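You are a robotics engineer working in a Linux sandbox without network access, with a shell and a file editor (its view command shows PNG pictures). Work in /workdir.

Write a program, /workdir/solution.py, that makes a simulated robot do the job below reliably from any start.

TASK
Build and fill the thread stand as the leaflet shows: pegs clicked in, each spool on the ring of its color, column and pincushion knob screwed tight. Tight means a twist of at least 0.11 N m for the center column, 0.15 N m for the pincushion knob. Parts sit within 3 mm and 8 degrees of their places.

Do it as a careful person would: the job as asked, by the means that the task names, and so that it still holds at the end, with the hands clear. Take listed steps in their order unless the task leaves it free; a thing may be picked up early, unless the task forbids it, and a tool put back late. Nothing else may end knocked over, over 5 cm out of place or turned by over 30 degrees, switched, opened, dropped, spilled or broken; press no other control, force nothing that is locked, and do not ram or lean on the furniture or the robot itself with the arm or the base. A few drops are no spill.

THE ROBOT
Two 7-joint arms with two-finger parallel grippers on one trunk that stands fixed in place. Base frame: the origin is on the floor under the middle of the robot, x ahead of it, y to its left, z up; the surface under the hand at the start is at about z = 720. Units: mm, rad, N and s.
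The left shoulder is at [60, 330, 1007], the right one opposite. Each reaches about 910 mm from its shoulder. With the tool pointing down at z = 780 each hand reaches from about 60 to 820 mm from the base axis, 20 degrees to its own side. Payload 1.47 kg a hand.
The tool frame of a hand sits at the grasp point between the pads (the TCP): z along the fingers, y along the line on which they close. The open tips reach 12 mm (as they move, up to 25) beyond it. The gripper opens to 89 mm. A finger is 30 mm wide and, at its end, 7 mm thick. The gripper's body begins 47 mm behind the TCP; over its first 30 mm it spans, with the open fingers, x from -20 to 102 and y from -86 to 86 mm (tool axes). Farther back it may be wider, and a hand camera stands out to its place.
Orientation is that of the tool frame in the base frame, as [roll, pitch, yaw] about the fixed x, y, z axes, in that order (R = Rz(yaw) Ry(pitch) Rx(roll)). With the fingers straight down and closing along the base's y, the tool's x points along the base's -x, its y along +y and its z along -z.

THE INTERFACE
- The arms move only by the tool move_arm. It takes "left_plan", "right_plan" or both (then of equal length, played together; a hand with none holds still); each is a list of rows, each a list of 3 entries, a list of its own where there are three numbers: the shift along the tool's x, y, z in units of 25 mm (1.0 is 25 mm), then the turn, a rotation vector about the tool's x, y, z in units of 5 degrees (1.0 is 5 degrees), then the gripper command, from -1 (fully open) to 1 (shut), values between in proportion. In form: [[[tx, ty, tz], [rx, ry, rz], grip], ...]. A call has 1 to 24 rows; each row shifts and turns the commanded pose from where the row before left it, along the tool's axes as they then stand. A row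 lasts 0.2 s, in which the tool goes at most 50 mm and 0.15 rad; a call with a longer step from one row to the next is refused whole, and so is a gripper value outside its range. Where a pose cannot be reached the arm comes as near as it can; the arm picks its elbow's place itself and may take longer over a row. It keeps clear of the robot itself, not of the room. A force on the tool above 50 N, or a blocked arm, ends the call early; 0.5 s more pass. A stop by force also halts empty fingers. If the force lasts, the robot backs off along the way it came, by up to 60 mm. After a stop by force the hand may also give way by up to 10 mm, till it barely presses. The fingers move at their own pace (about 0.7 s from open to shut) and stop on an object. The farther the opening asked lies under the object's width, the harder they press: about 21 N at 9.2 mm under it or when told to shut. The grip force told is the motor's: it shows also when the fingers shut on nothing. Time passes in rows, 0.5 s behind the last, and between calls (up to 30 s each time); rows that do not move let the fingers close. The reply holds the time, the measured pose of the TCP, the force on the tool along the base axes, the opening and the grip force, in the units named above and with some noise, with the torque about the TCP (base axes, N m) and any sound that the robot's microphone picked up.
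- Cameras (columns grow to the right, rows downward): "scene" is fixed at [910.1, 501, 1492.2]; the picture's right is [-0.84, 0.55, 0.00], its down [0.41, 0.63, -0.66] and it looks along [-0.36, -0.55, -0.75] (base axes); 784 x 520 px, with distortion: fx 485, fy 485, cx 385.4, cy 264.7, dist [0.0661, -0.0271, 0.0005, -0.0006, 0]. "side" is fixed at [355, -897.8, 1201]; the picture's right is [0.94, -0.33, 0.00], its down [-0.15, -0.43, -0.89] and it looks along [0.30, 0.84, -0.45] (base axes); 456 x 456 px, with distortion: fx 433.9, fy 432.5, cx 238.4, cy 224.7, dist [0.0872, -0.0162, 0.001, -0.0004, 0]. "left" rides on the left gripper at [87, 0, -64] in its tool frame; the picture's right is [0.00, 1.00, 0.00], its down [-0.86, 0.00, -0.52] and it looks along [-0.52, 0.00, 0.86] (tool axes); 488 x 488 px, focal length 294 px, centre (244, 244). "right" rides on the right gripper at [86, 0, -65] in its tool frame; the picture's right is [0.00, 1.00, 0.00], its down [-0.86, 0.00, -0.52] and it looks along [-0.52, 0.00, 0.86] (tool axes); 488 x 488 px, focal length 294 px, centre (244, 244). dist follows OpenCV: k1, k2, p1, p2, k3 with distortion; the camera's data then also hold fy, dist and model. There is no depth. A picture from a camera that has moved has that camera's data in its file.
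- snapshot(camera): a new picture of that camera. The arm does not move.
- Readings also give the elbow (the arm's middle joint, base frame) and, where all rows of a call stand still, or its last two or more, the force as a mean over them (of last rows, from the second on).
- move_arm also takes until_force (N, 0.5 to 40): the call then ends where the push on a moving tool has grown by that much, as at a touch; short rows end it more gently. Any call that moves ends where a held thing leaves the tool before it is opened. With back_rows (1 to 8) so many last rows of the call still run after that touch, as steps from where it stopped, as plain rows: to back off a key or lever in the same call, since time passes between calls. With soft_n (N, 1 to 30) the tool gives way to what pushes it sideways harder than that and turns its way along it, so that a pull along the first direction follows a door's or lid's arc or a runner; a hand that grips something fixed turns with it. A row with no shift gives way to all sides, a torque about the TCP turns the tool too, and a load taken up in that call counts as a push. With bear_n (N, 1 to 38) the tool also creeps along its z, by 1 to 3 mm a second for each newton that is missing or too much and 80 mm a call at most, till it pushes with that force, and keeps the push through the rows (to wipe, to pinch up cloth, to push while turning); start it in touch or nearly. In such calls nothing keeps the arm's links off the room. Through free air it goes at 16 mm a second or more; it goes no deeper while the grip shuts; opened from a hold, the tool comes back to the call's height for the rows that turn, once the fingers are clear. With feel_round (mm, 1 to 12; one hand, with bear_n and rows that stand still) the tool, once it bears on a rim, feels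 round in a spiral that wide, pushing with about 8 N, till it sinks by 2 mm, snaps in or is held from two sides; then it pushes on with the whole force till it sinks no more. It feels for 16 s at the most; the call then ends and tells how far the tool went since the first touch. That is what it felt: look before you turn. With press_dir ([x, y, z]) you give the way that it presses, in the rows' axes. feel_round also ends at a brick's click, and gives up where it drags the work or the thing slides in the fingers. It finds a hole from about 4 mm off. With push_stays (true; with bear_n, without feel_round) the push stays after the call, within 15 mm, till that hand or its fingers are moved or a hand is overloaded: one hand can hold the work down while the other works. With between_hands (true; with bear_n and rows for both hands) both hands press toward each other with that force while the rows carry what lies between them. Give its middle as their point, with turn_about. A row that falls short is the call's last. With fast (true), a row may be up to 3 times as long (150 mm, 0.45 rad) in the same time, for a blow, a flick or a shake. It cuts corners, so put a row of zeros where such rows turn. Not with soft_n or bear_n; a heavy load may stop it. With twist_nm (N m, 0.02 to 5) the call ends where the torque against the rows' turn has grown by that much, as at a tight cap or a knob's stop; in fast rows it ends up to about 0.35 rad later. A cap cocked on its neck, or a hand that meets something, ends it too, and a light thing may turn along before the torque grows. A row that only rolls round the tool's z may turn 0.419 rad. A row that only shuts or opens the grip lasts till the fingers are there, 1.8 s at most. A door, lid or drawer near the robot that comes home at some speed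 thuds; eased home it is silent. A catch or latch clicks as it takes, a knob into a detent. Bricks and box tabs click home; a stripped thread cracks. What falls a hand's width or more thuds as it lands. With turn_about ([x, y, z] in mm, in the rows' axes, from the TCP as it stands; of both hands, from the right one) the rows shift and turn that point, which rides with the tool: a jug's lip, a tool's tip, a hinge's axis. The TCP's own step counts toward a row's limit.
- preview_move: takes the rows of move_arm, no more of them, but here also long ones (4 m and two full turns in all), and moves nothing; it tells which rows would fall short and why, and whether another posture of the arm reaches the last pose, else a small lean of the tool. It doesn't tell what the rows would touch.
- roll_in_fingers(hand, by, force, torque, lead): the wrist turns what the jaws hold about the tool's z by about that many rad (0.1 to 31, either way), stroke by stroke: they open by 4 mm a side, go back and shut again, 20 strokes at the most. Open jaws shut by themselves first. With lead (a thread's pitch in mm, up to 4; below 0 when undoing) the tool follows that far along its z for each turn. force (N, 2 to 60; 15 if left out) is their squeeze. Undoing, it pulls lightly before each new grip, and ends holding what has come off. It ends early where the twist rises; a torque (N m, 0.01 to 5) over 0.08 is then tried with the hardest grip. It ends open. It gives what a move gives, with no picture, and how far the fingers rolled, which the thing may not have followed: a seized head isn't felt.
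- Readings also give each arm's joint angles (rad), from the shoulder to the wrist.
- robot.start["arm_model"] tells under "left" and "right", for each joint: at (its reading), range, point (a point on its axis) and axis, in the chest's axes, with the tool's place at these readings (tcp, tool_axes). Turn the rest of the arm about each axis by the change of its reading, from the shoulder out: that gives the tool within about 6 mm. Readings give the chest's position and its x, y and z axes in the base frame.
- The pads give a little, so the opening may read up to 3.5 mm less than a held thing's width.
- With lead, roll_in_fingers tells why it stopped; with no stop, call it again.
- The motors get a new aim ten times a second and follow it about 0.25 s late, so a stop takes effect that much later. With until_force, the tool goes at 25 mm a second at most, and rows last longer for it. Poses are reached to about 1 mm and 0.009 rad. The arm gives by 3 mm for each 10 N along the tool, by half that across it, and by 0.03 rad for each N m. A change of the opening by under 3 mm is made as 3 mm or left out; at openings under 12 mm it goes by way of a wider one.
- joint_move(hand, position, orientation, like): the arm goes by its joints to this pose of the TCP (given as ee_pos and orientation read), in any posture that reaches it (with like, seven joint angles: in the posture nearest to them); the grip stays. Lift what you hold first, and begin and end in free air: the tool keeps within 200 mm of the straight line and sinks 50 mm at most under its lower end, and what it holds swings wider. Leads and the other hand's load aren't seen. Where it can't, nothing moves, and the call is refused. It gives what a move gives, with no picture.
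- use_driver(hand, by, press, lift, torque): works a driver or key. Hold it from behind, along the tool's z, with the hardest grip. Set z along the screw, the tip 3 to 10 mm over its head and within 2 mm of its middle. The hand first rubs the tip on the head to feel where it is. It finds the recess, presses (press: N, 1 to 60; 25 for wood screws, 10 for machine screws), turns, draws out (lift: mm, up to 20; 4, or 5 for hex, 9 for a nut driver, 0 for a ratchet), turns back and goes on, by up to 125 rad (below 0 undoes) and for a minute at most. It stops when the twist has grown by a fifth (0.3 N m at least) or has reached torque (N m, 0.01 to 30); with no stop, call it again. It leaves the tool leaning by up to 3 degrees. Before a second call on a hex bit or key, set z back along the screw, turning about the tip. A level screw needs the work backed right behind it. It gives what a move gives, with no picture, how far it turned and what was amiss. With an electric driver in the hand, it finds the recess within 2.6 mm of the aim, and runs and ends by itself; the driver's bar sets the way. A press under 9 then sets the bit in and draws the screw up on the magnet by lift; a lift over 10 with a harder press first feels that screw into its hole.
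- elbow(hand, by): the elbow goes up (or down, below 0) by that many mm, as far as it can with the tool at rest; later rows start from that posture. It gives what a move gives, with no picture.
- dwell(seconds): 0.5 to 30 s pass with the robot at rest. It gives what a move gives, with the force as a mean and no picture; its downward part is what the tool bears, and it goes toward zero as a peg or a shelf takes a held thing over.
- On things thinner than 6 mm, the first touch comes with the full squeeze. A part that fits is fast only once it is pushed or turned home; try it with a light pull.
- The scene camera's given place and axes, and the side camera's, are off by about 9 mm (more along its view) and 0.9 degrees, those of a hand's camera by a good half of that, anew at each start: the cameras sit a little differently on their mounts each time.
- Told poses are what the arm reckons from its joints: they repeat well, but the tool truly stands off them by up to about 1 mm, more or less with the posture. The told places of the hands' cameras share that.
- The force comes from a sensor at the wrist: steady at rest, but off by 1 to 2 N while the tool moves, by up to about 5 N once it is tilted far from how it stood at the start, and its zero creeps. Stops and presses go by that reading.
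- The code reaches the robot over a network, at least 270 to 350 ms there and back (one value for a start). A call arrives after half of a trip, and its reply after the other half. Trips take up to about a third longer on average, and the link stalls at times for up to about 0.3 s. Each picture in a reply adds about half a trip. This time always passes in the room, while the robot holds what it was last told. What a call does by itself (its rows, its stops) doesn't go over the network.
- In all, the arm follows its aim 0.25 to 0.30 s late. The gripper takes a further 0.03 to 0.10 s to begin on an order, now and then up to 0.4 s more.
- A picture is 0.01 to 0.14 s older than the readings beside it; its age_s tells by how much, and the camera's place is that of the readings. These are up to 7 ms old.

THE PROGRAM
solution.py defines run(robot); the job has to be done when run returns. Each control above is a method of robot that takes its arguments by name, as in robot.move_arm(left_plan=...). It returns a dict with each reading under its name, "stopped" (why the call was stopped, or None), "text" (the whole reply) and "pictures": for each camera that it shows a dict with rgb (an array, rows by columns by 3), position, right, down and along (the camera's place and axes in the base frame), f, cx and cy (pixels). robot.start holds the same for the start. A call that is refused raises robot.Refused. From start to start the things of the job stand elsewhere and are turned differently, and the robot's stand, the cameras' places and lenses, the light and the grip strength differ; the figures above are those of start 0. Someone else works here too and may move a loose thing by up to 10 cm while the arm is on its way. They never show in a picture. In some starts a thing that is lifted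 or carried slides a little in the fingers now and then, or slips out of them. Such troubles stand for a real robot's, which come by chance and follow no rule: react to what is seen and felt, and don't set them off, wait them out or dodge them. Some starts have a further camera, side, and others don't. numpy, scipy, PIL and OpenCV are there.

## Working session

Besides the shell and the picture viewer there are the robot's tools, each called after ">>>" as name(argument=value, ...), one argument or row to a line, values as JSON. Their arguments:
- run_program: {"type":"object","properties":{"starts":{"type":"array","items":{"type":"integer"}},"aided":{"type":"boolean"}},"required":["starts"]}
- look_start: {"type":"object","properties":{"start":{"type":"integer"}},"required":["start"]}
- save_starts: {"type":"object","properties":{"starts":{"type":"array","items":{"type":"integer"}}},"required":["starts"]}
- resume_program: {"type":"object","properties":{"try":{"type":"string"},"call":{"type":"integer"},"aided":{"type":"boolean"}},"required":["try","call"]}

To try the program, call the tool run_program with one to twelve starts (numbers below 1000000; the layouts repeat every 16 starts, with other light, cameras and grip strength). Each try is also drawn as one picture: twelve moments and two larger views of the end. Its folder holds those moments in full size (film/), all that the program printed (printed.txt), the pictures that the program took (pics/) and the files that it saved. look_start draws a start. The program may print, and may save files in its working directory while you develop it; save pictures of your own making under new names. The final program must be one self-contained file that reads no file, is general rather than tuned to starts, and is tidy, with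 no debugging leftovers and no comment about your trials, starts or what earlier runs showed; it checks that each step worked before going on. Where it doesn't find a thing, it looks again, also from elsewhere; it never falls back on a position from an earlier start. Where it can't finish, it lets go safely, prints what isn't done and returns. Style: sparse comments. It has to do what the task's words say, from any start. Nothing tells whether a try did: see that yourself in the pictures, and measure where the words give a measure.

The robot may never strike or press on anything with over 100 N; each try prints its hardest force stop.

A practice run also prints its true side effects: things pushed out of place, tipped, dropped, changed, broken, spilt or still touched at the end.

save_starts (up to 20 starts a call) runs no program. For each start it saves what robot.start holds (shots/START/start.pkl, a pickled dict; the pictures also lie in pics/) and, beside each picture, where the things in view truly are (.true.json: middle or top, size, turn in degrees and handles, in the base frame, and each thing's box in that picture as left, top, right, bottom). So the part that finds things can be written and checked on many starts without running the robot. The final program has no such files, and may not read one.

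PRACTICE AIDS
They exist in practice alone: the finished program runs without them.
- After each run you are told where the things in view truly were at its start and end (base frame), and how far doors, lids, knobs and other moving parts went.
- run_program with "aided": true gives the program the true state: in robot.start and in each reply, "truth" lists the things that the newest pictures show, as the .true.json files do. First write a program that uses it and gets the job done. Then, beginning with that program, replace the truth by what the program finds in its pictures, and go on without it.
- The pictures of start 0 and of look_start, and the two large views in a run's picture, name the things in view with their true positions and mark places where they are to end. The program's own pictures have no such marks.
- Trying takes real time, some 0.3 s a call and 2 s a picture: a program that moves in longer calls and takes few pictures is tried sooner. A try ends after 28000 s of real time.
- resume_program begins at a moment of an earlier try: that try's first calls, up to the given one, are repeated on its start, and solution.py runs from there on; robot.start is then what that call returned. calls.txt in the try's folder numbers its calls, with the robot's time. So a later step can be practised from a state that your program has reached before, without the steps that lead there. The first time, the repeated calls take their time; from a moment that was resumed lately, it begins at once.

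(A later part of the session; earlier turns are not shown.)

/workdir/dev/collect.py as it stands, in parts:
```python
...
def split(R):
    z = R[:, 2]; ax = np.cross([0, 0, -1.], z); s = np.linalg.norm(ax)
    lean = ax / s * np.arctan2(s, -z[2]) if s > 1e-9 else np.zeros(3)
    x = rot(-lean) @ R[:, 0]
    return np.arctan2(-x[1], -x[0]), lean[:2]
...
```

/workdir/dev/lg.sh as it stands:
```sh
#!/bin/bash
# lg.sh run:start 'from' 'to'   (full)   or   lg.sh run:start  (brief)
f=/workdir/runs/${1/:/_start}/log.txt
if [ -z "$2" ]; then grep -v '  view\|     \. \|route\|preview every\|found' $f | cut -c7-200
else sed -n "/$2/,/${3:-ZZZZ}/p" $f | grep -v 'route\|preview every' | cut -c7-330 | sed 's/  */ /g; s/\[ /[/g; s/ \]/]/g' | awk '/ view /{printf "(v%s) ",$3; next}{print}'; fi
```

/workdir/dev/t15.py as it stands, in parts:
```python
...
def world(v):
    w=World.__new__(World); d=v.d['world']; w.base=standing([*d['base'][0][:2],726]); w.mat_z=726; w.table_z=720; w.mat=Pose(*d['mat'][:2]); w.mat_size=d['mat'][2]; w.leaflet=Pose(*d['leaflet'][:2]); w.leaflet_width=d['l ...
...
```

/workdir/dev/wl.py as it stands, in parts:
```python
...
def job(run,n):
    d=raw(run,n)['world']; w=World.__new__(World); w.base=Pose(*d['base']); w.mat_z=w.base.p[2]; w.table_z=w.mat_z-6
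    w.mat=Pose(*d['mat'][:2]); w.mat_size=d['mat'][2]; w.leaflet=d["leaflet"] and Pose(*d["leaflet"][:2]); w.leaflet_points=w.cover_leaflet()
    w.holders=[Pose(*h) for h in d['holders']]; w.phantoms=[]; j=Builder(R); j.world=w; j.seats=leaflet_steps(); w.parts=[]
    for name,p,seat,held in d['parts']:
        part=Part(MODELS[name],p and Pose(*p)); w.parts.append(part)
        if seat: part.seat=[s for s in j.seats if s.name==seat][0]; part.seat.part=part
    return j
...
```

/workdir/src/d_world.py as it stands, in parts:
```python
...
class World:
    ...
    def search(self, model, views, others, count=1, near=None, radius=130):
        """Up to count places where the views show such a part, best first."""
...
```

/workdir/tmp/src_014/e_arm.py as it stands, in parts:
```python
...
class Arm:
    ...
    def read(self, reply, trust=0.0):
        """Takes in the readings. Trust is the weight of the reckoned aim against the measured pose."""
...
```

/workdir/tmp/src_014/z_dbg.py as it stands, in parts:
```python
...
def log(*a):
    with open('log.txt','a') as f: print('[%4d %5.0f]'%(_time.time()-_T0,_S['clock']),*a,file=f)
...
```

```bash
cd /workdir; dev/lg.sh 014:102 '1004\] drag' '1048\] SETB' | grep -v doubt | cut -c1-170; dev/lg.sh 014:103 | grep -v doubt | sed -n '/peg at purple/,/peg at green/p' | cut -c1-170 | tail -42;  cd dev; python3 vlib.py 014:102 114:130 115:130 ; grep -n "view\|FAULT" ../runs/014_start103/log.txt | tail -60 | tr '\n' ' ' | sed 's/[0-9]*:\[ *[0-9]* *//g; s/\]  *view//g' | cut -c1-1200
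```

```text
 1004] drag peg right [573.7 129.7 760. -3.5 -0.1 -0.2] [34. 29. 0.]
 1031] . l [498.7 560.3 920.7] [1.98 0. 0.] F [0.1 -0.2 -0.7] T 0.01 w 88.9 0.0 q [-0.9 -1.8]
 1036] . r [573.1 129.9 790.8] [-3.51 -0.09 -0.23] F [0. -0.2 0.2] T 0.01 w 0.0 19.6 q [-0.1 1.3]
 1037] . r [572.5 129.6 767.2] [-3.51 -0.09 -0.23] F [-0.3 0. -0.1] T 0.01 w 0.0 19.6 q [-0.1 1.3]
 1039] . r [574.3 130.1 759.9] [-3.51 -0.09 -0.23] F [0. 0. 0.8] T 0.0 w 0.0 19.1 q [-0.1 1.3] | stopped in row 5 (right hand): TOUCH
 1040] . r [574.1 130.1 759.7] [-3.51 -0.08 -0.24] F [0.7 0.5 3.6] T -0.01 w 0.0 19.9 q [-0.1 1.3]
 1043] . r [606.4 157.6 756.5] [-3.51 -0.09 -0.23] F [-0.4 -0.2 0.4] T 0.03 w 0.0 19.8 q [-0.1 1.2]
 1044] . r [607.4 157.9 792.2] [-3.51 -0.09 -0.24] F [-0.3 0.2 0.9] T -0.01 w 0.0 19.7 q [-0.1 1.2]
 1046] . r [531.3 193. 870.4] [-3.58 -0. -0.] F [-0.4 -0.4 0.3] T 0.0 w 88.9 0.1 q [-0. 1.3]
(v94)  1048] . r [479.7 216.2 817.6] [-3.57 -0.21 -0.46] F [-0.2 -0.2 0.2] T 0.01 w 88.9 0.1 q [-0.2 1.7]
 1048] found peg [565.8 132.1 728.5] 90 0.84
 1048] SETBACK the peg couldn't be gripped where it was
  697] SETBACK the right arm didn't get there: injected
  726] plan peg right  pitch 70 w 7 corner depth 1.8 open 21 [448.2 -75.9 749.1  -1.6  -0.3   0. ] [ 573.6 -119.6  777.6   -3.     0.2   -1.2]
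  760] measure peg [446.  -89.9 722.7] moved [-2.   5.6  0. ] tilt 90.0 0.27 0.5
  787] SETBACK the peg wasn't where it had been seen
  787] plan peg right final pitch 0 w 7  depth 9.0 open 21 [ 599.4 -214.9  795.2   -1.4   -0.    -0. ] [640.4   7.  799.3  -0.    0.   -0. ]
  820] measure peg [ 599.  -215.1  758.1] moved [-0.4 -0.2  0. ] tilt 0.0 0.76 0.8
  822] measure peg [ 599.  -215.1  758. ] moved [ 0.   0.  -0.1] tilt 0.0 0.79 0.52
  828] gripped 6.7 [-0.   0.  16.1]
  832] carrier base [694.2  36.7 725.1] 29.4 0.78
  835] carrier base [694.1  36.8 725.2] 29.4 0.77
  839] probe [-0.3 -0. ] -4.6 -1.7
  839] at [-0.3 -0.   7.4] -1.7
  845] pushed [ 0.2 -0.4  3.6] 11.3 0
  860] pressed -0.7 1
  862] ===== peg at blue
  862] rss 220 fault at 234
  891] measure peg [806.  132.9 729. ] moved [0.6 0.2 0.4] tilt 90.0 0.88 0.83
  891] SETBACK the peg couldn't be gripped where it was
  891] drag peg left [806.2 132.5 760.9   2.   -0.4  -0.2] [-42.  15.   0.]
  929] SETBACK the peg couldn't be gripped where it was
  967] measure peg [799.4 132.8 728.5] moved [ 0.   0.  -0.4] tilt 90.0 0.87 0.82
  967] SETBACK the peg couldn't be gripped where it was
  967] drag peg left [806.4 130.3 759.4   2.8  -0.1  -0.2] [-42.  15.   0.]
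 1008] SETBACK the peg couldn't be gripped where it was
 1044] measure peg [790.4 132.6 728.8] moved [ 0.4 -0.4 -0.5] tilt 90.0 0.88 0.82
 1044] SETBACK the peg couldn't be gripped where it was
 1044] drag peg left [795.5 127.3 759.6   2.3  -0.2  -0.2] [-34.  29.   0.]
 1094] SETBACK the peg couldn't be gripped where it was
 1129] measure peg [786.8 132.8 728.5] moved [ 0.1 -0.1 -0.1] tilt 90.0 0.89 0.84
 1129] SETBACK the peg couldn't be gripped where it was
 1129] drag peg left [791.1 126.7 759.4   2.2  -0.2  -0.1] [-34.  29.   0.]
 1176] SETBACK the peg couldn't be gripped where it was
 1214] measure peg [781.3 133.  729. ] moved [-0.  -0.   0.4] tilt 90.0 0.88 0.82
 1214] SETBACK the peg couldn't be gripped where it was
 1214] drag peg left [784.6 126.3 759.9   2.   -0.2  -0.1] [-34.  29.   0.]
 1261] SETBACK the peg couldn't be gripped where it was
 1299] measure peg [776.  132.6 728.5] moved [-0.  -0.2 -0.4] tilt 90.0 0.9 0.85
 1299] SETBACK the peg couldn't be gripped where it was
 1299] drag peg left [779.3 125.9 759.4   2.   -0.2  -0.1] [-34.  29.   0.]
 1348] SETBACK the peg couldn't be gripped where it was
 1348] TROUBLE it failed too often
 1348] ===== peg at green
592 51 right 594 52 right 606 53 right 614] preview every row is in reach 637 54 right 639 55 right 648 56 right 652 57 right 681] preview every row is in reach 685 58 right 687 59 right 694] FAULT drop peg [625.5, -133.9, 836.9] 703 60 right 705 61 right 721 62 right 726 63 right 726] preview every row is in reach 760 64 right 766 65 right 768 66 right 782 67 right 787 68 right 787] preview every row is in reach 820 69 right 822 70 right 832 71 right 835 72 right 887 73 left 891 74 left 926 75 left 929 76 left 962 77 left 967 78 left 1006 79 left 1008 80 left 1041 81 left 1044 82 left 1091 83 left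 1094 84 left 1127 85 left 1129 86 left 1174 87 left 1176 88 left 1210 89 left 1214 90 left 1258 91 left 1261 92 left 1294 93 left 1299 94 left 1346 95 left 1348 96 left 1348] preview every row is in reach 1373 97 left 1376 98 left 1389 99 left 1396] preview every row is in reach 1432 100 left 1435 101 left 1445 102 left 1449 103 left 
```

View /workdir/tmp/v.png

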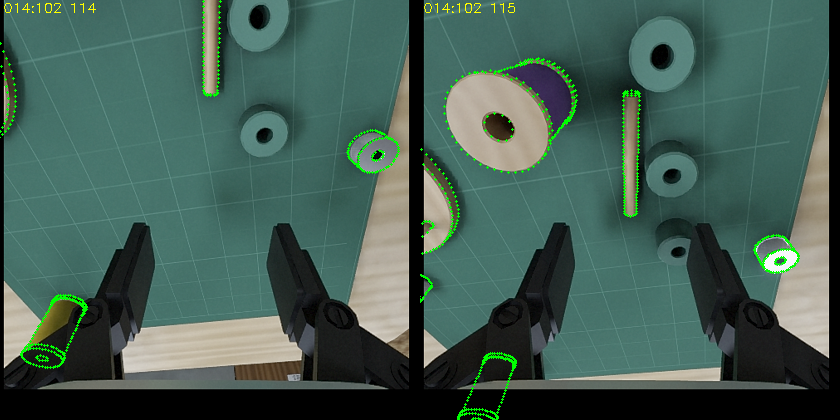

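```bash
cd /workdir; grep -v "route\|preview every\|     \. \|doubt" runs/014_start111/log.txt | sed -n '/===== peg at red/,/===== peg at purple/p' | cut -c7-170 | sed 's/  */ /g' | awk '/ view /{printf "(v%s) ",$3; next}{print}'; python3 - <<'E'
import sys; sys.path.insert(0,'/workdir/dev')
from wl import *
print([h.p.round(1) for h in job('014:102',115).world.holders])
E
```

```text
 562] ===== peg at red
 562] rss 221 fault at 65
 562] plan peg left final pitch 0 w 7 depth 9.0 open 21 [550. 334. 795.1 1.9 0. 0. ] [590.6 112.9 799. 0. 0. -0. ]
(v55)  567] measure peg [550.4 333.8 757.9] moved [ 0.4 -0.2 0. ] tilt 0.1 0.79 0.8
(v56)  570] measure peg [550.5 333.8 757.7] moved [ 0.1 0.1 -0.2] tilt 0.2 0.8 0.5
 575] gripped 6.8 [ 0.5 0.1 16.4]
 576] FAULT drop peg [574.2, 288.2, 850.6]
 580] SETBACK the left arm didn't get there: injected
(v57) (v58)  588] found peg [586. 281.4 728.4] 90 0.79
 588] plan peg left pitch 90 w 7 corner depth 1.8 open 21 [592.8 272.9 751.7 2.2 -0. -0. ] [695.8 303. 751.7 3.1 -0. -0. ]
(v59)  617] measure peg [580. 281.9 728.4] moved [-6.1 0.5 -0. ] tilt 90.0 0.0 0.0
(v60) (v61)  623] found peg [693.2 365.2 728.5] 90 0.84
 623] SETBACK the peg wasn't where it had been seen
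 623] plan peg left pitch -45 w 7 corner depth 1.8 open 21 [673.9 389.7 754.4 2.2 -0.6 -0.5] [525.7 275.3 789. 0.3 0.3 -0.7]
(v62)  637] measure peg [694.2 365.4 728.3] moved [ 1. 0.2 -0.2] tilt 90.0 0.87 0.87
(v63)  640] measure peg [694.3 365.3 728.3] moved [ 0.1 -0.1 0. ] tilt 90.0 0.91 0.88
 644] early touch [-0.1 -0.1 -0.2]
 646] gripped 6.8 [-13.3 0. 23.2]
(v64)  656] probe [0.6 0.5] 1.3 0.4
 659] probe [2.3 0.6] -0.2 -0.2
 662] probe [0.5 1.3] 0.0 0.6
 665] probe [0.1 1.2] -0.2 0.6
 668] probe [-0.9 -0.6] -0.2 0.0
 672] probe [-0.3 -1. ] 0.0 0.6
 674] probe [ 1. -0.9] -0.4 -0.1
 678] probe [ 1.1 -0.5] 0.1 0.8
 681] probe [ 2.8 -0.4] -0.2 0.3
 685] probe [1.2 2.5] -18.3 0.3
 685] set down [ 1.2 2.5 -3.4]
 688] plan peg left final pitch 0 w 7 depth 9.0 open 21 [551.2 286.6 794.9 1.9 0. 0. ] [590.6 112.9 799. 0. 0. -0. ]
(v65)  693] measure peg [550.7 283.8 757.8] moved [-0.5 -2.8 0. ] tilt 0.1 0.17 0.03
 693] found peg [546.2 281.3 728.4] 90 0.72
 693] SETBACK the peg wasn't where it had been seen
 693] plan peg left pitch -90 w 7 corner depth 1.8 open 21 [511.3 268.5 751.8 3.5 0. -0. ] [686.4 275.2 751.7 2.1 -0. 0. ]
 693] untangle [1.169, 0.585, -1.309, 2.182, 0.724, 0.937, -1.798]
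(v66)  721] measure peg [546.1 283.4 728.4] moved [-0.1 2.1 -0. ] tilt 90.0 0.67 0.67
 721] SETBACK the peg lay otherwise than it had seemed
 721] plan peg left pitch -90 w 7 corner depth 1.8 open 21 [512.3 267.8 751.7 3.6 -0. 0. ] [686.4 275.2 751.7 2.1 -0. 0. ]
(v67)  739] measure peg [550.2 281.7 745.7] moved [ 4.1 -1.7 17.3] tilt 89.2 0.69 0.83
 739] SETBACK the peg lay otherwise than it had seemed
 739] plan peg left pitch -28 w 7 depth 9.0 open 21 [517. 269.5 752.8 3.5 0.4 -1. ] [557.5 335.3 793.2 3.3 -0.1 0.5]
(v68)  747] measure peg [548.5 282.6 728.4] moved [ -1.7 0.9 -17.3] tilt 90.0 0.69 0.69
 747] SETBACK the peg lay otherwise than it had seemed
 747] plan peg left pitch -90 w 7 corner depth 1.8 open 21 [513.6 269.9 751.7 3.5 0. -0. ] [686.4 275.2 751.7 2.1 -0. 0. ]
 747] untangle [1.415, 0.459, -1.314, 2.597, -1.173, -0.164, 1.794]
(v69)  774] measure peg [546. 283.1 728.4] moved [-2.5 0.5 -0. ] tilt 90.0 0.69 0.69
 774] SETBACK the peg lay otherwise than it had seemed
 774] plan peg left pitch -90 w 7 corner depth 1.8 open 21 [512.1 267.9 751.7 3.6 -0. 0. ] [686.4 275.2 751.7 2.1 -0. 0. ]
(v70)  792] measure peg [546.8 281.3 728.4] moved [ 0.8 -1.8 0. ] tilt 90.0 0.48 0.3
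 792] found peg [529.9 273.3 728.3] 90 0.7
 792] SETBACK the peg wasn't where it had been seen
 792] plan peg left pitch 70 w 7 corner depth 1.8 open 21 [511.4 266.7 754.8 0.3 0.1 -0.3] [530.1 251.2 777.2 2.4 -0.8 -0.9]
(v71)  806] measure peg [555. 281.4 728.4] moved [25.2 8.1 0.1] tilt 90.0 0.68 0.68
 806] SETBACK the peg lay otherwise than it had seemed
 806] plan peg left pitch -90 w 7 corner depth 1.8 open 21 [589.9 294.3 751.8 0.4 0. -0. ] [717.2 321.6 751.7 0.5 -0. 0. ]
(v72)  826] measure peg [552.3 280.3 728.4] moved [-2.7 -1. -0. ] tilt 90.0 0.69 0.69
(v73)  828] measure peg [552.2 280.3 728.4] moved [-0. -0.1 0.1] tilt 90.0 0.69 0.6
 832] early touch [ 0.2 -0.3 -1.3]
 835] gripped 6.5 [13.3 -0.2 22. ]
(v74)  842] set down [ 0.7 -0.2 0.2]
 845] plan peg left pitch 78 w 7 corner depth 1.8 open 21 [699.5 310.7 753.9 3.7 -0.1 0.2] [526. 275.4 773.7 3.5 0.5 -1.3]
(v75)  853] measure peg [685.5 302.8 728.4] moved [-0.2 0.1 0.1] tilt 90.0 0.83 0.83
(v76)  856] measure peg [685.5 302.7 728.6] moved [-0. -0.1 0.1] tilt 90.0 0.87 0.83
 860] early touch [ 0.5 -0.1 -1. ]
 862] gripped 6.8 [13.3 0.2 22.2]
(v77)  872] probe [0.4 0.1] -18.2 0.7
 872] set down [ 0.4 0.1 -3.2]
 875] TROUBLE it failed too often
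 875] ===== peg at purple
[array([ 550.6, -313. ,  725.1]), array([549.7,  87.4, 725.7]), array([549.4, 187.4, 725.8]), array([549.6, 137.4, 725.8]), array([ 550.3, -263. ,  725.2]), array([ 550.1, -212.9,  725.2])]
```

```bash
cd /workdir; grep -v "route\|preview every\|     \. \|doubt" runs/014_start105/log.txt | sed -n '/===== peg at purple/,/===== yellow/p' | cut -c7-170 | sed 's/  */ /g' | awk '/ view /{printf "(v%s) ",$3; next}{print}'
```

```text
 619] ===== peg at purple
 619] rss 222 fault at 63
 624] plan peg right final pitch 0 w 7 depth 9.0 open 21 [ 548.9 -165.4 794.7 -2.1 0. -0. ] [590.5 -44.4 798.7 -0. 0. -0. ]
 624] preview right hand would fall short: row 4, 5 (row 4: the arm is stretched; short by 45.0 mm and 0.698 rad; another posture of the arm reaches the last pose)
 624] untangle [0.068, 0.916, -1.133, 1.285, -2.33, -1.419, 0.979]
(v60)  634] measure peg [ 549.3 -165.5 757.6] moved [ 0.3 -0.1 0. ] tilt 0.2 0.79 0.79
(v61)  636] measure peg [ 549.3 -165.5 757.3] moved [ 0.1 -0. -0.2] tilt 0.3 0.78 0.61
 642] gripped 6.8 [ 0.1 -0.2 16.5]
 643] FAULT drop peg [573.4, -141.6, 836.9]
 646] SETBACK the right arm didn't get there: injected
(v62) (v63)  654] found peg [ 582.3 -125.3 728. ] 90 0.86
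 654] plan peg right pitch -90 w 7 depth 2.2 open 21 [ 569.2 -141.8 750.9 -2.2 0. -0. ] [ 683. -154. 751. -4.7 0. 0. ]
(v64)  689] measure peg [ 582. -125.3 728.1] moved [-0.3 0. 0.1] tilt 90.0 0.8 0.8
(v65)  692] measure peg [ 582. -125.4 728.1] moved [ 0.1 -0.1 -0.1] tilt 90.1 0.87 0.84
 696] early touch [-0. -0.3 -0.4]
 698] gripped 6.8 [ 0. -0.4 22.5]
(v66)  708] set down [ 0.5 0.1 -0.6]
 711] plan peg right pitch 70 w 7 corner depth 1.8 open 21 [ 683.5 -194.5 754.5 -4.7 0.3 -0. ] [ 522.9 -160.8 777.1 -3.3 -0.2 -1.2]
(v67)  715] measure peg [ 682.7 -174. 728. ] moved [-0.8 0.9 -0.1] tilt 90.0 0.83 0.83
(v68)  717] measure peg [ 682.7 -174. 728. ] moved [ 0. 0. -0.] tilt 89.9 0.86 0.82
 721] early touch [-0.1 0.6 -0.6]
 724] gripped 6.8 [13.1 0.5 22.8]
(v69)  735] probe [ 0.4 -0.3] -14.7 0.7
 735] set down [ 0.4 -0.3 0.3]
 738] plan peg right final pitch 0 w 7 depth 9.0 open 21 [ 549.4 -165.7 794.7 -2.1 0. -0. ] [590.5 -44.4 798.7 -0. 0. -0. ]
(v70)  743] measure peg [ 549. -165.5 757.5] moved [-0.4 0.2 -0. ] tilt 0.4 0.77 0.79
(v71)  746] measure peg [ 549. -165.5 757.4] moved [ 0. 0. -0.1] tilt 0.6 0.76 0.61
 751] gripped 6.8 [-0.2 -0.3 16.7]
(v72)  757] carrier base [645.3 -14.2 724.6] 27.7 0.73
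(v73)  760] carrier base [645.4 -14.2 724.7] 27.7 0.71
 766] probe [-0.9 -0.4] -4.8 3.8
 768] at [-0.3 -0.4 7.7] -0.3
 774] pushed [ 0.5 -0.2 3. ] 11.3 0
 788] pressed -0.7 1
 790] ===== peg at blue
 790] rss 224 fault at 202
 790] plan peg right final pitch 0 w 7 depth 9.0 open 21 [ 548.8 -215.4 794.6 -2.8 -0. 0. ] [642.9 -76.2 798.7 -4.1 0. -0. ]
(v74)  796] measure peg [ 549.5 -215.4 757.5] moved [0.7 0.1 0. ] tilt 0.2 0.78 0.79
(v75)  798] measure peg [ 549.5 -215.4 757.4] moved [ 0. 0. -0.1] tilt 0.2 0.73 0.65
 803] gripped 6.8 [ 0.7 -0.3 16. ]
 804] FAULT drop peg [598.1, -15.6, 901.6]
 809] SETBACK the right arm didn't get there: injected
(v76) (v77)  817] found peg [587.4 -51.9 773.5] 0 0.79
 817] plan peg right final pitch 0 w 7 depth 9.0 open 21 [587.3 -51.9 810.7 -1.9 0. -0. ] [642.9 -76.2 798.7 -4.1 0. -0. ]
(v78)  841] measure peg [587.7 -52.2 773.6] moved [ 0.3 -0.3 0.1] tilt 0.0 0.66 0.66
(v79)  843] measure peg [587.7 -52.2 773.5] moved [ 0.1 -0.1 -0.1] tilt 0.0 0.75 0.72
 849] gripped 6.8 [-0.2 -0.1 15.8]
(v80)  856] wider 6 0.04 0.1
 856] wider 105 0.1 0.15
 856] carrier base [651. -7. 724.6] 13.4 0.15
(v81)  864] wider 6 0.0 0.01
 864] wider 105 0.01 0.35
 864] carrier base [683.2 -36.2 724.7] 24.8 0.35
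(v82)  874] wider 6 0.15 0.15
 874] wider 105 0.15 0.19
 874] carrier base [656. -58.6 724.6] 25.8 0.19
 874] SETBACK the stand has moved
(v83)  896] probe [0.4 0.5] -9.7 0.5
 896] set down [0.4 0.5 5.3]
 899] plan peg right final pitch 0 w 7 depth 9.0 open 21 [588.2 -51.7 810.6 -0.2 0. 0. ] [677.6 -97.9 798.7 -4.3 0. -0. ]
(v84)  905] measure peg [589.4 -49.6 757.6] moved [ 1.2 2.1 -15.9] tilt 0.0 0.57 0.57
 905] SETBACK the peg lay otherwise than it had seemed
 905] plan peg right final pitch 0 w 7 depth 9.0 open 21 [589.4 -49.6 794.7 -0.3 -0. 0. ] [677.6 -97.9 798.7 -4.3 0. -0. ]
(v85)  910] measure peg [589.1 -49.5 757.6] moved [-0.3 0.1 -0. ] tilt 0.1 0.57 0.57
(v86)  913] measure peg [589.2 -49.6 757.7] moved [ 0.1 -0.1 0.1] tilt 0.1 0.59 0.52
 918] gripped 6.8 [-0.1 0.3 16. ]
(v87)  928] wider 6 0.02 0.02
 928] wider 105 0.02 0.65
 928] carrier base [656. -58.8 724.6] 25.8 0.65
(v88)  938] carrier base [656. -58.7 724.7] 25.8 0.73
 942] probe [0.9 0.2] -14.5 0.2
 942] at [ 0.9 0.2 -2.5] 0.2
 948] pushed [ -0.9 -0.1 -11.4] 10.6 0
 962] pressed -0.3 1
 964] ===== peg at green
 964] rss 354 fault at 180
 964] plan peg right final pitch 0 w 7 depth 9.0 open 21 [ 548.8 -265.4 794.6 -1.6 -0. 0. ] [707.3 -93.5 798.7 -3.2 0. -0. ]
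(v89)  969] measure peg [ 549.7 -265.2 757.5] moved [0.9 0.2 0. ] tilt 0.2 0.8 0.79
(v90)  971] measure peg [ 549.5 -265.2 757.7] moved [-0.1 0. 0.2] tilt 0.1 0.8 0.55
 977] gripped 6.8 [ 0.2 0.5 16.3]
 978] FAULT drop peg [605.6, -146.2, 846.5]
 983] SETBACK the right arm didn't get there: injected
(v91) (v92)  991] found peg [ 612.1 -152.7 737.8] 76 0.72
(v93) (v94)  1025] measure peg [ 611.8 -153. 736.5] moved [-0.3 -0.3 -1.4] tilt 75.7 0.82 0.74
 1025] SETBACK the peg couldn't be gripped where it was
 1025] drag peg right [ 611.8 -153. 768.5 -0.2 0. -0. ] [ 34. -29. 0.]
(v95) (v96)  1064] found peg [ 618. -159.5 737.7] 73 0.82
 1064] SETBACK the peg couldn't be gripped where it was
 1064] plan peg right pitch 85 w 7 depth 2.2 open 21 [ 631.1 -150.4 765.9 -2.3 0.3 -0. ] [ 531.3 -230.1 780.5 -2.4 1. -1.1]
(v97)  1084] measure peg [ 618.1 -159.4 737.6] moved [ 0.1 0.1 -0.1] tilt 73.3 0.83 0.77
(v98)  1087] measure peg [ 618.2 -159.3 737.5] moved [ 0.1 0.1 -0.1] tilt 73.6 0.82 0.77
 1090] early touch [-0.5 0.2 0. ]
 1093] gripped 6.8 [-0. 0.3 23.5]
(v99)  1102] probe [ 0.4 -0.8] 1.2 0.3
 1106] probe [2.1 0.1] 0.7 -0.1
 1110] probe [0.5 1. ] -16.0 0.6
 1110] set down [0.5 1. 0.9]
 1112] plan peg right final pitch 0 w 7 depth 9.0 open 21 [ 549.3 -214.4 794.6 -2.8 -0. 0. ] [707.3 -93.5 798.7 -3.2 0. -0. ]
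(v100)  1117] measure peg [ 549.4 -215.2 757.5] moved [ 0.1 -0.8 -0. ] tilt 0.2 0.79 0.79
(v101)  1119] measure peg [ 549.4 -215.3 757.6] moved [ 0. -0. 0.1] tilt 0.3 0.76 0.63
 1124] gripped 6.8 [ 0.5 -0.4 16.4]
(v102)  1128] carrier base [656.3 -60. 724.6] 25.8 0.69
(v103)  1130] carrier base [656.3 -59.8 724.6] 25.8 0.73
 1134] probe [0. 0.3] -4.0 -0.4
 1134] at [0. 0.3 8. ] -0.4
 1140] pushed [-0.4 0.1 3.9] 10.8 0
 1155] pressed -1.1 1
 1157] ===== yellow spool
```

```bash
cd /workdir/dev; python3 vlib.py 014:111 63 64 65 66 69 73; dev=/workdir/dev; cd ..; dev/lg.sh 014:111 '646\] gripped' '688\] plan' | cut -c1-150 | head -24
```

```text
 646] gripped 6.8 [-13.3 0. 23.2]
 648] . l [675. 389.8 778.] [2.25 -0.61 -0.49] F [0.9 0.3 0.9] T -0.15 w 6.8 27.4 q [0.3 -2.1]
 653] . l [525.6 276. 826.1] [0.35 0.26 -0.73] F [0.9 -0.6 1.] T 0.04 w 6.8 27.6 q [-0.8 -3.]
(v64)  655] . l [525.8 276. 810.] [0.35 0.27 -0.74] F [0.9 -0.6 1.1] T 0.05 w 6.8 28.0 q [-0.7 -2.9]
 656] . l [526.3 275.8 805.1] [0.35 0.27 -0.74] F [0.9 -0.4 1.5] T 0.06 w 6.8 27.8 q [-0.8 -2.8] | stopped in row 4 (left hand): TOUCH
 656] probe [0.6 0.5] 1.3 0.4
 658] . l [526.5 274.1 808.4] [0.35 0.27 -0.74] F [1.2 -0.4 1.] T 0.04 w 6.8 27.8 q [-0.8 -2.8]
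 659] . l [528. 275.9 804.9] [0.35 0.27 -0.74] F [1. -0.7 0.9] T 0.06 w 6.8 28.1 q [-0.8 -2.7] | stopped in row 4 (left hand): TOUCH
 659] probe [2.3 0.6] -0.2 -0.2
 661] . l [525.4 276.1 808.2] [0.36 0.27 -0.73] F [0.9 -0.7 1.] T 0.05 w 6.8 27.9 q [-0.9 -2.7]
 662] . l [526.2 276.6 804.9] [0.35 0.27 -0.74] F [0.5 -0.8 1.7] T 0.06 w 6.8 27.7 q [-0.9 -2.7] | stopped in row 4 (left hand): TOUCH
 662] probe [0.5 1.3] 0.0 0.6
 664] . l [525. 276.1 808.3] [0.35 0.27 -0.74] F [1. -0.6 1.] T 0.05 w 6.8 27.8 q [-0.9 -2.7]
 665] . l [525.8 276.5 804.7] [0.35 0.27 -0.74] F [0.8 -1.1 1.7] T 0.07 w 6.8 27.6 q [-0.9 -2.7] | stopped in row 4 (left hand): TOUCH
 665] probe [0.1 1.2] -0.2 0.6
 667] . l [524. 275.2 807.9] [0.35 0.27 -0.74] F [1. -0.6 1.] T 0.05 w 6.8 27.4 q [-0.9 -2.7]
 668] . l [524.8 274.7 804.5] [0.35 0.27 -0.74] F [0.9 -0.7 1.1] T 0.05 w 7.2 27.7 q [-0.9 -2.7] | stopped in row 4 (left hand): TOUCH
 668] probe [-0.9 -0.6] -0.2 0.0
 670] . l [524.8 274.6 808.6] [0.36 0.27 -0.74] F [0.8 -0.6 1.1] T 0.04 w 6.8 27.3 q [-0.9 -2.7]
 672] . l [525.4 274.3 804.5] [0.35 0.27 -0.74] F [0.7 -0.7 1.7] T 0.06 w 7.2 28.3 q [-0.9 -2.7] | stopped in row 3 (left hand): TOUCH
 672] probe [-0.3 -1.] 0.0 0.6
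 673] . l [526.1 273.7 807.7] [0.35 0.27 -0.74] F [0.9 -0.5 1.1] T 0.04 w 7.2 28.0 q [-0.9 -2.7]
 674] . l [526.7 274.4 804.1] [0.35 0.27 -0.74] F [1.1 -0.6 1.] T 0.06 w 7.2 27.6 q [-0.9 -2.7] | stopped in row 4 (left hand): TOUCH
 674] probe [1. -0.9] -0.4 -0.1
```

View /workdir/tmp/v.png

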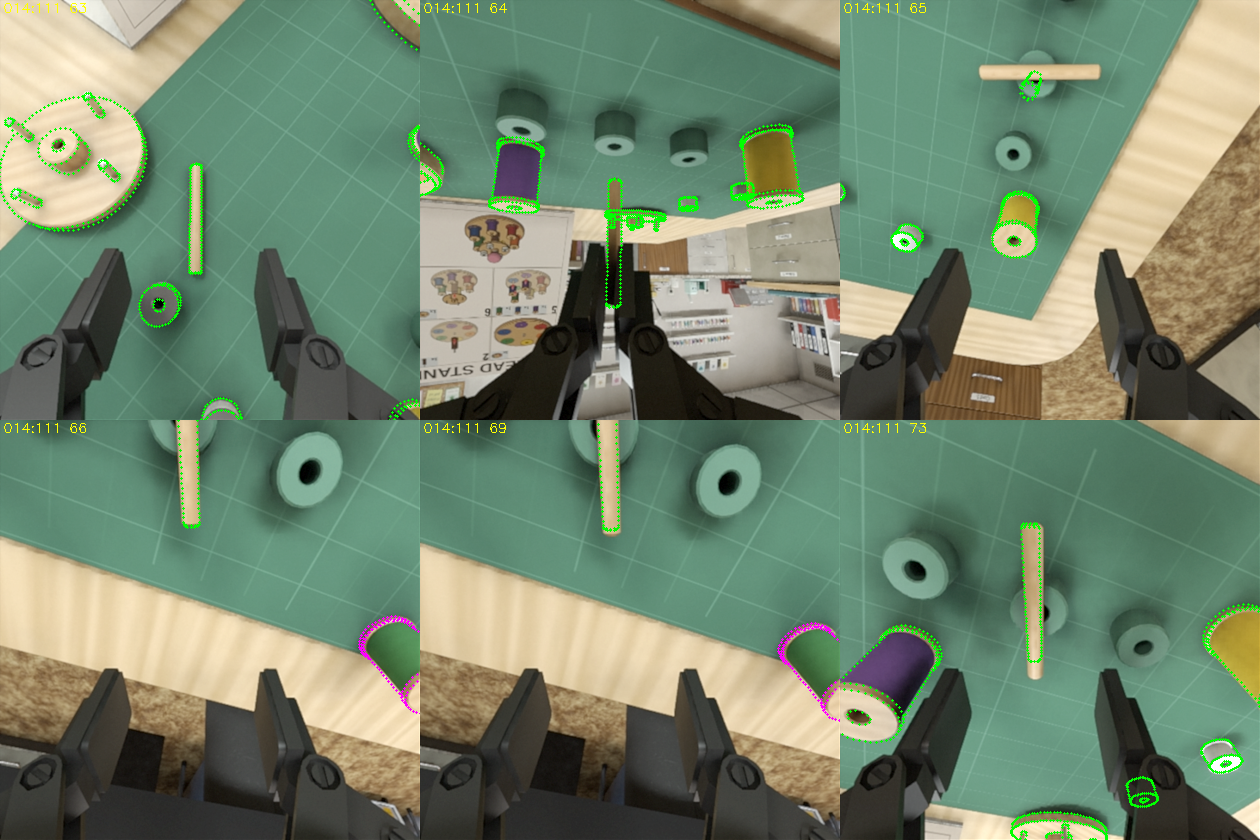

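```bash
cd /workdir; python3 - <<'E'
import glob,re,os
for r in sorted(glob.glob('runs/0*')):
    f=r+'/log.txt'
    if not os.path.exists(f): continue
    L=open(f).read().split('\n')
    for i,l in enumerate(L):
        if 'SETBACK' in l and ('slipped' in l or 'leaves' in l or 'left the' in l or "didn't get there" in l and 'injected' not in l):
            g=next((k for k in range(i,0,-1) if 'gripped' in L[k]),0)
            t=lambda s:int(s[5:11])
            pos=lambda k:next((re.search(r'\. \w \[([^\]]*)\]',L[q]).group(1).split() for q in range(k,0,-1) if '    . ' in L[q]),None)
            fd=next((L[k][13:80] for k in range(i,min(i+60,len(L))) if 'found' in L[k]),'')
            print(r[5:],l[21:110].replace("arm didn't get there: ",''),'dt',t(l)-t(L[g]),[round(float(x)) for x in pos(g)],[round(float(x)) for x in pos(i)],fd)
E
```

```text
009_start23 the right arm didn't get there dt 3 [740, -257, 770] [716, -202, 858] found blue spool [ 739.  -287.8  741. ] 90 0.74
009_start28 the left arm didn't get there dt 3 [650, 320, 771] [636, 136, 835] found yellow spool [645.6 231.  747.9] 0 0.87
012_start40 the left arm didn't get there dt 4 [702, 538, 748] [611, 214, 875] found bobbin [699.6 135.2 752. ] 90 0.54
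012_start47 the left arm didn't get there dt 9 [551, 336, 795] [592, 114, 822] found peg [587.4  98.9 744.1] 90 0.62
012_start47 the right arm didn't get there dt 4 [595, -234, 753] [590, -40, 841] found bobbin [ 588.2 -119.9  730.3] 0 0.87
012_start47 the left arm didn't get there dt 4 [588, -119, 752] [603, -44, 888] found bobbin [600.8 -70.4 730.4] 0 0.92
013_start54 the left stopped in row 4 (left hand): the held thing left the tool dt 2 [490, 210, 752] [541, 118, 833] found bobbin [481.  148.  730.2] 7 0.77
013_start56 the left stopped in row 6 (left hand): the held thing left the tool dt 4 [506, 63, 790] [535, 51, 823] found column [532.3  55.2 772.1] 0 0.65
013_start56 the left stopped in row 7 (left hand): the held thing left the tool dt 4 [550, -68, 795] [620, 49, 946] 
013_start57 the right stopped in row 8 (right hand): the held thing left the to dt 11 [755, -146, 757] [725, -176, 807] found column [742.7 -24.6 729.9] 98 0.57
014_start100 the peg slipped out dt 3 [697, -143, 767] [697, -144, 822] found peg [ 705.6 -131.9  744.8] 90 0.77
014_start102 the left stopped in row 3 (left hand): the force on the tool passed dt 148 [566, 128, 806] [574, 169, 766] 
014_start96 the column slipped out dt 3 [704, -277, 790] [705, -277, 818] found column [ 705.2 -276.9  772.4] 0 0.65
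014_start99 the left stopped in row 3 (left hand): the force on the tool passed dt 36 [551, 185, 796] [585, 122, 768] 
```

```bash
cd /workdir; f(){ grep -v "route\|preview every\|     \. \|doubt" runs/014_start$1/log.txt | sed -n "/$2/,/$3/p" | cut -c7-170 | sed 's/  */ /g' | awk '/ view /{printf "(v%s) ",$3; next}{print}'; }; f 100 '===== peg at green' '===== yellow' | head -48; echo; f 107 'peg at red' 'no place' | tail -4; f 108 'peg at orange' 'no place' | tail -4;  f 109 'peg at red' 'no place' | tail -4
```

```text
 808] ===== peg at green
 808] rss 222 fault at 36
 833] plan peg left pitch 90 w 7 depth 1.1 open 21 [399.9 -66.7 746.7 1.5 0. -0. ] [ 488.8 -185.5 753. -0.5 0. -0. ]
(v76)  837] measure peg [398.3 -43.7 722.9] moved [-2.2 2. 0.3] tilt 90.0 0.26 0.48
(v77) (v78) (v79) (v80)  865] SETBACK the peg wasn't where it had been seen
(v81) (v82) (v83) (v84) (v85) (v86) (v87) (v88)  925] found peg [ 700.4 -117.5 745. ] 90 0.55
(v89) (v90)  965] measure peg [ 697.9 -123.9 744.7] moved [-2.4 -6.5 -0.3] tilt 90.0 0.7 0.69
 965] SETBACK the peg couldn't be gripped where it was
 965] drag peg right [ 697.9 -123.9 772.8 -3.2 0. -0. ] [ -8. -44. 0.]
(v91) (v92)  1008] found peg [ 706.7 -139.4 745.3] 90 0.73
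 1008] SETBACK the peg couldn't be gripped where it was
 1008] plan peg right pitch -90 w 7 corner depth 1.8 open 21 [ 696.9 -143.9 768.6 -2.7 -0. 0. ] [ 501.6 -186.6 752.3 -4.2 -0. 0. ]
(v93)  1044] measure peg [ 707.1 -138.9 745. ] moved [ 0.4 0.5 -0.3] tilt 90.0 0.71 0.71
(v94)  1049] measure peg [ 706.7 -139.1 745. ] moved [-0.4 -0.2 -0.1] tilt 90.0 0.73 0.68
 1053] early touch [-0.1 0.3 -0.9]
 1056] gripped 6.9 [-13.2 0.2 22.4]
 1056] FAULT drop peg [695.8, -142.9, 822.8]
 1059] SETBACK the peg slipped out
(v95) (v96)  1068] found peg [ 705.6 -131.9 744.8] 90 0.77
(v97) (v98)  1105] measure peg [ 705.1 -132. 744.7] moved [-0.4 -0.1 -0.1] tilt 90.0 0.7 0.6
 1105] SETBACK the peg couldn't be gripped where it was
 1105] drag peg right [ 705.1 -132. 772.9 -3.8 0. -0. ] [ -8. -44. 0.]
(v99) (v100)  1143] found peg [ 706.9 -146.6 745. ] 90 0.76
 1143] SETBACK the peg couldn't be gripped where it was
 1143] plan peg right pitch 90 w 7 depth 2.2 open 16 [ 726.2 -138.2 767.9 -2.7 -0. 0. ] [ 496.5 -177.8 751.9 -1. 0. -0. ]
(v101)  1177] measure peg [ 707.2 -146.4 744.9] moved [ 0.3 0.2 -0.1] tilt 90.0 0.71 0.71
(v102)  1182] measure peg [ 707.3 -146.4 744.7] moved [ 0. 0. -0.1] tilt 90.0 0.72 0.67
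 1186] early touch [ 0.1 -0.4 -0.4]
 1188] gripped 6.9 [ 0.1 -0.4 22.4]
(v103)  1198] set down [ 0.5 -0.5 -0.5]
 1201] plan peg right pitch 70 w 7 corner depth 1.8 open 21 [ 497.7 -179.5 755.4 -1. -0.3 -0.2] [ 538.4 -338.8 777.7 -2.1 1.1 -0.6]
(v104)  1205] measure peg [ 507.5 -196.9 728.9] moved [ 0. -0.4 -0. ] tilt 90.0 0.83 0.83
(v105)  1208] measure peg [ 507.5 -196.9 728.8] moved [-0. 0. -0.2] tilt 90.0 0.88 0.85
 1212] early touch [-0.8 0.2 -0.2]
 1214] gripped 6.9 [12.4 0.3 23.1]
(v106)  1224] probe [-0. 0.1] 0.5 -0.4
 1227] probe [2.1 0.4] 0.3 -0.1
 1231] probe [1.6 1.9] -15.9 0.2
 1231] set down [ 1.6 1.9 -0.1]
 1234] plan peg right final pitch 0 w 7 depth 9.0 open 21 [ 553.2 -314. 795.2 -1.6 0. -0. ] [ 700.4 -149.3 799.6 -3.2 0. -0. ]
(v107)  1238] measure peg [ 552.1 -315.8 758.1] moved [-1. -1.8 0. ] tilt 0.2 0.74 0.77
(v108)  1240] measure peg [ 552.2 -315.8 758. ] moved [ 0. 0. -0.1] tilt 0.3 0.78 0.5
 1246] gripped 6.9 [ 0. -0.1 16. ]
(v109)  1251] carrier base [ 646.5 -117.9 725.4] 29.0 0.69
(v110)  1254] carrier base [ 646.6 -117.8 725.4] 29.0 0.72
 1259] probe [0.3 0.1] -2.0 3.6
 1266] probe [ 1. -0.] -1.7 3.8
 1272] probe [1.1 0.5] 1.9 4.2

 492] gripped 6.9 [ 0.4 0.5 16.2]
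 493] FAULT drop peg [579.6, 179.3, 839.5]
 497] SETBACK the left arm didn't get there: injected
 501] SETBACK there is no place to look from
 459] gripped 6.8 [ 0.8 -0.1 16.4]
 460] FAULT drop peg [568.4, 125.9, 836.9]
 464] SETBACK the left arm didn't get there: injected
 468] SETBACK there is no place to look from
 574] gripped 6.7 [-0.7 -0. 16.1]
 575] FAULT drop peg [625.3, 49.3, 880.3]
 579] SETBACK the left arm didn't get there: injected
 583] SETBACK there is no place to look from
```

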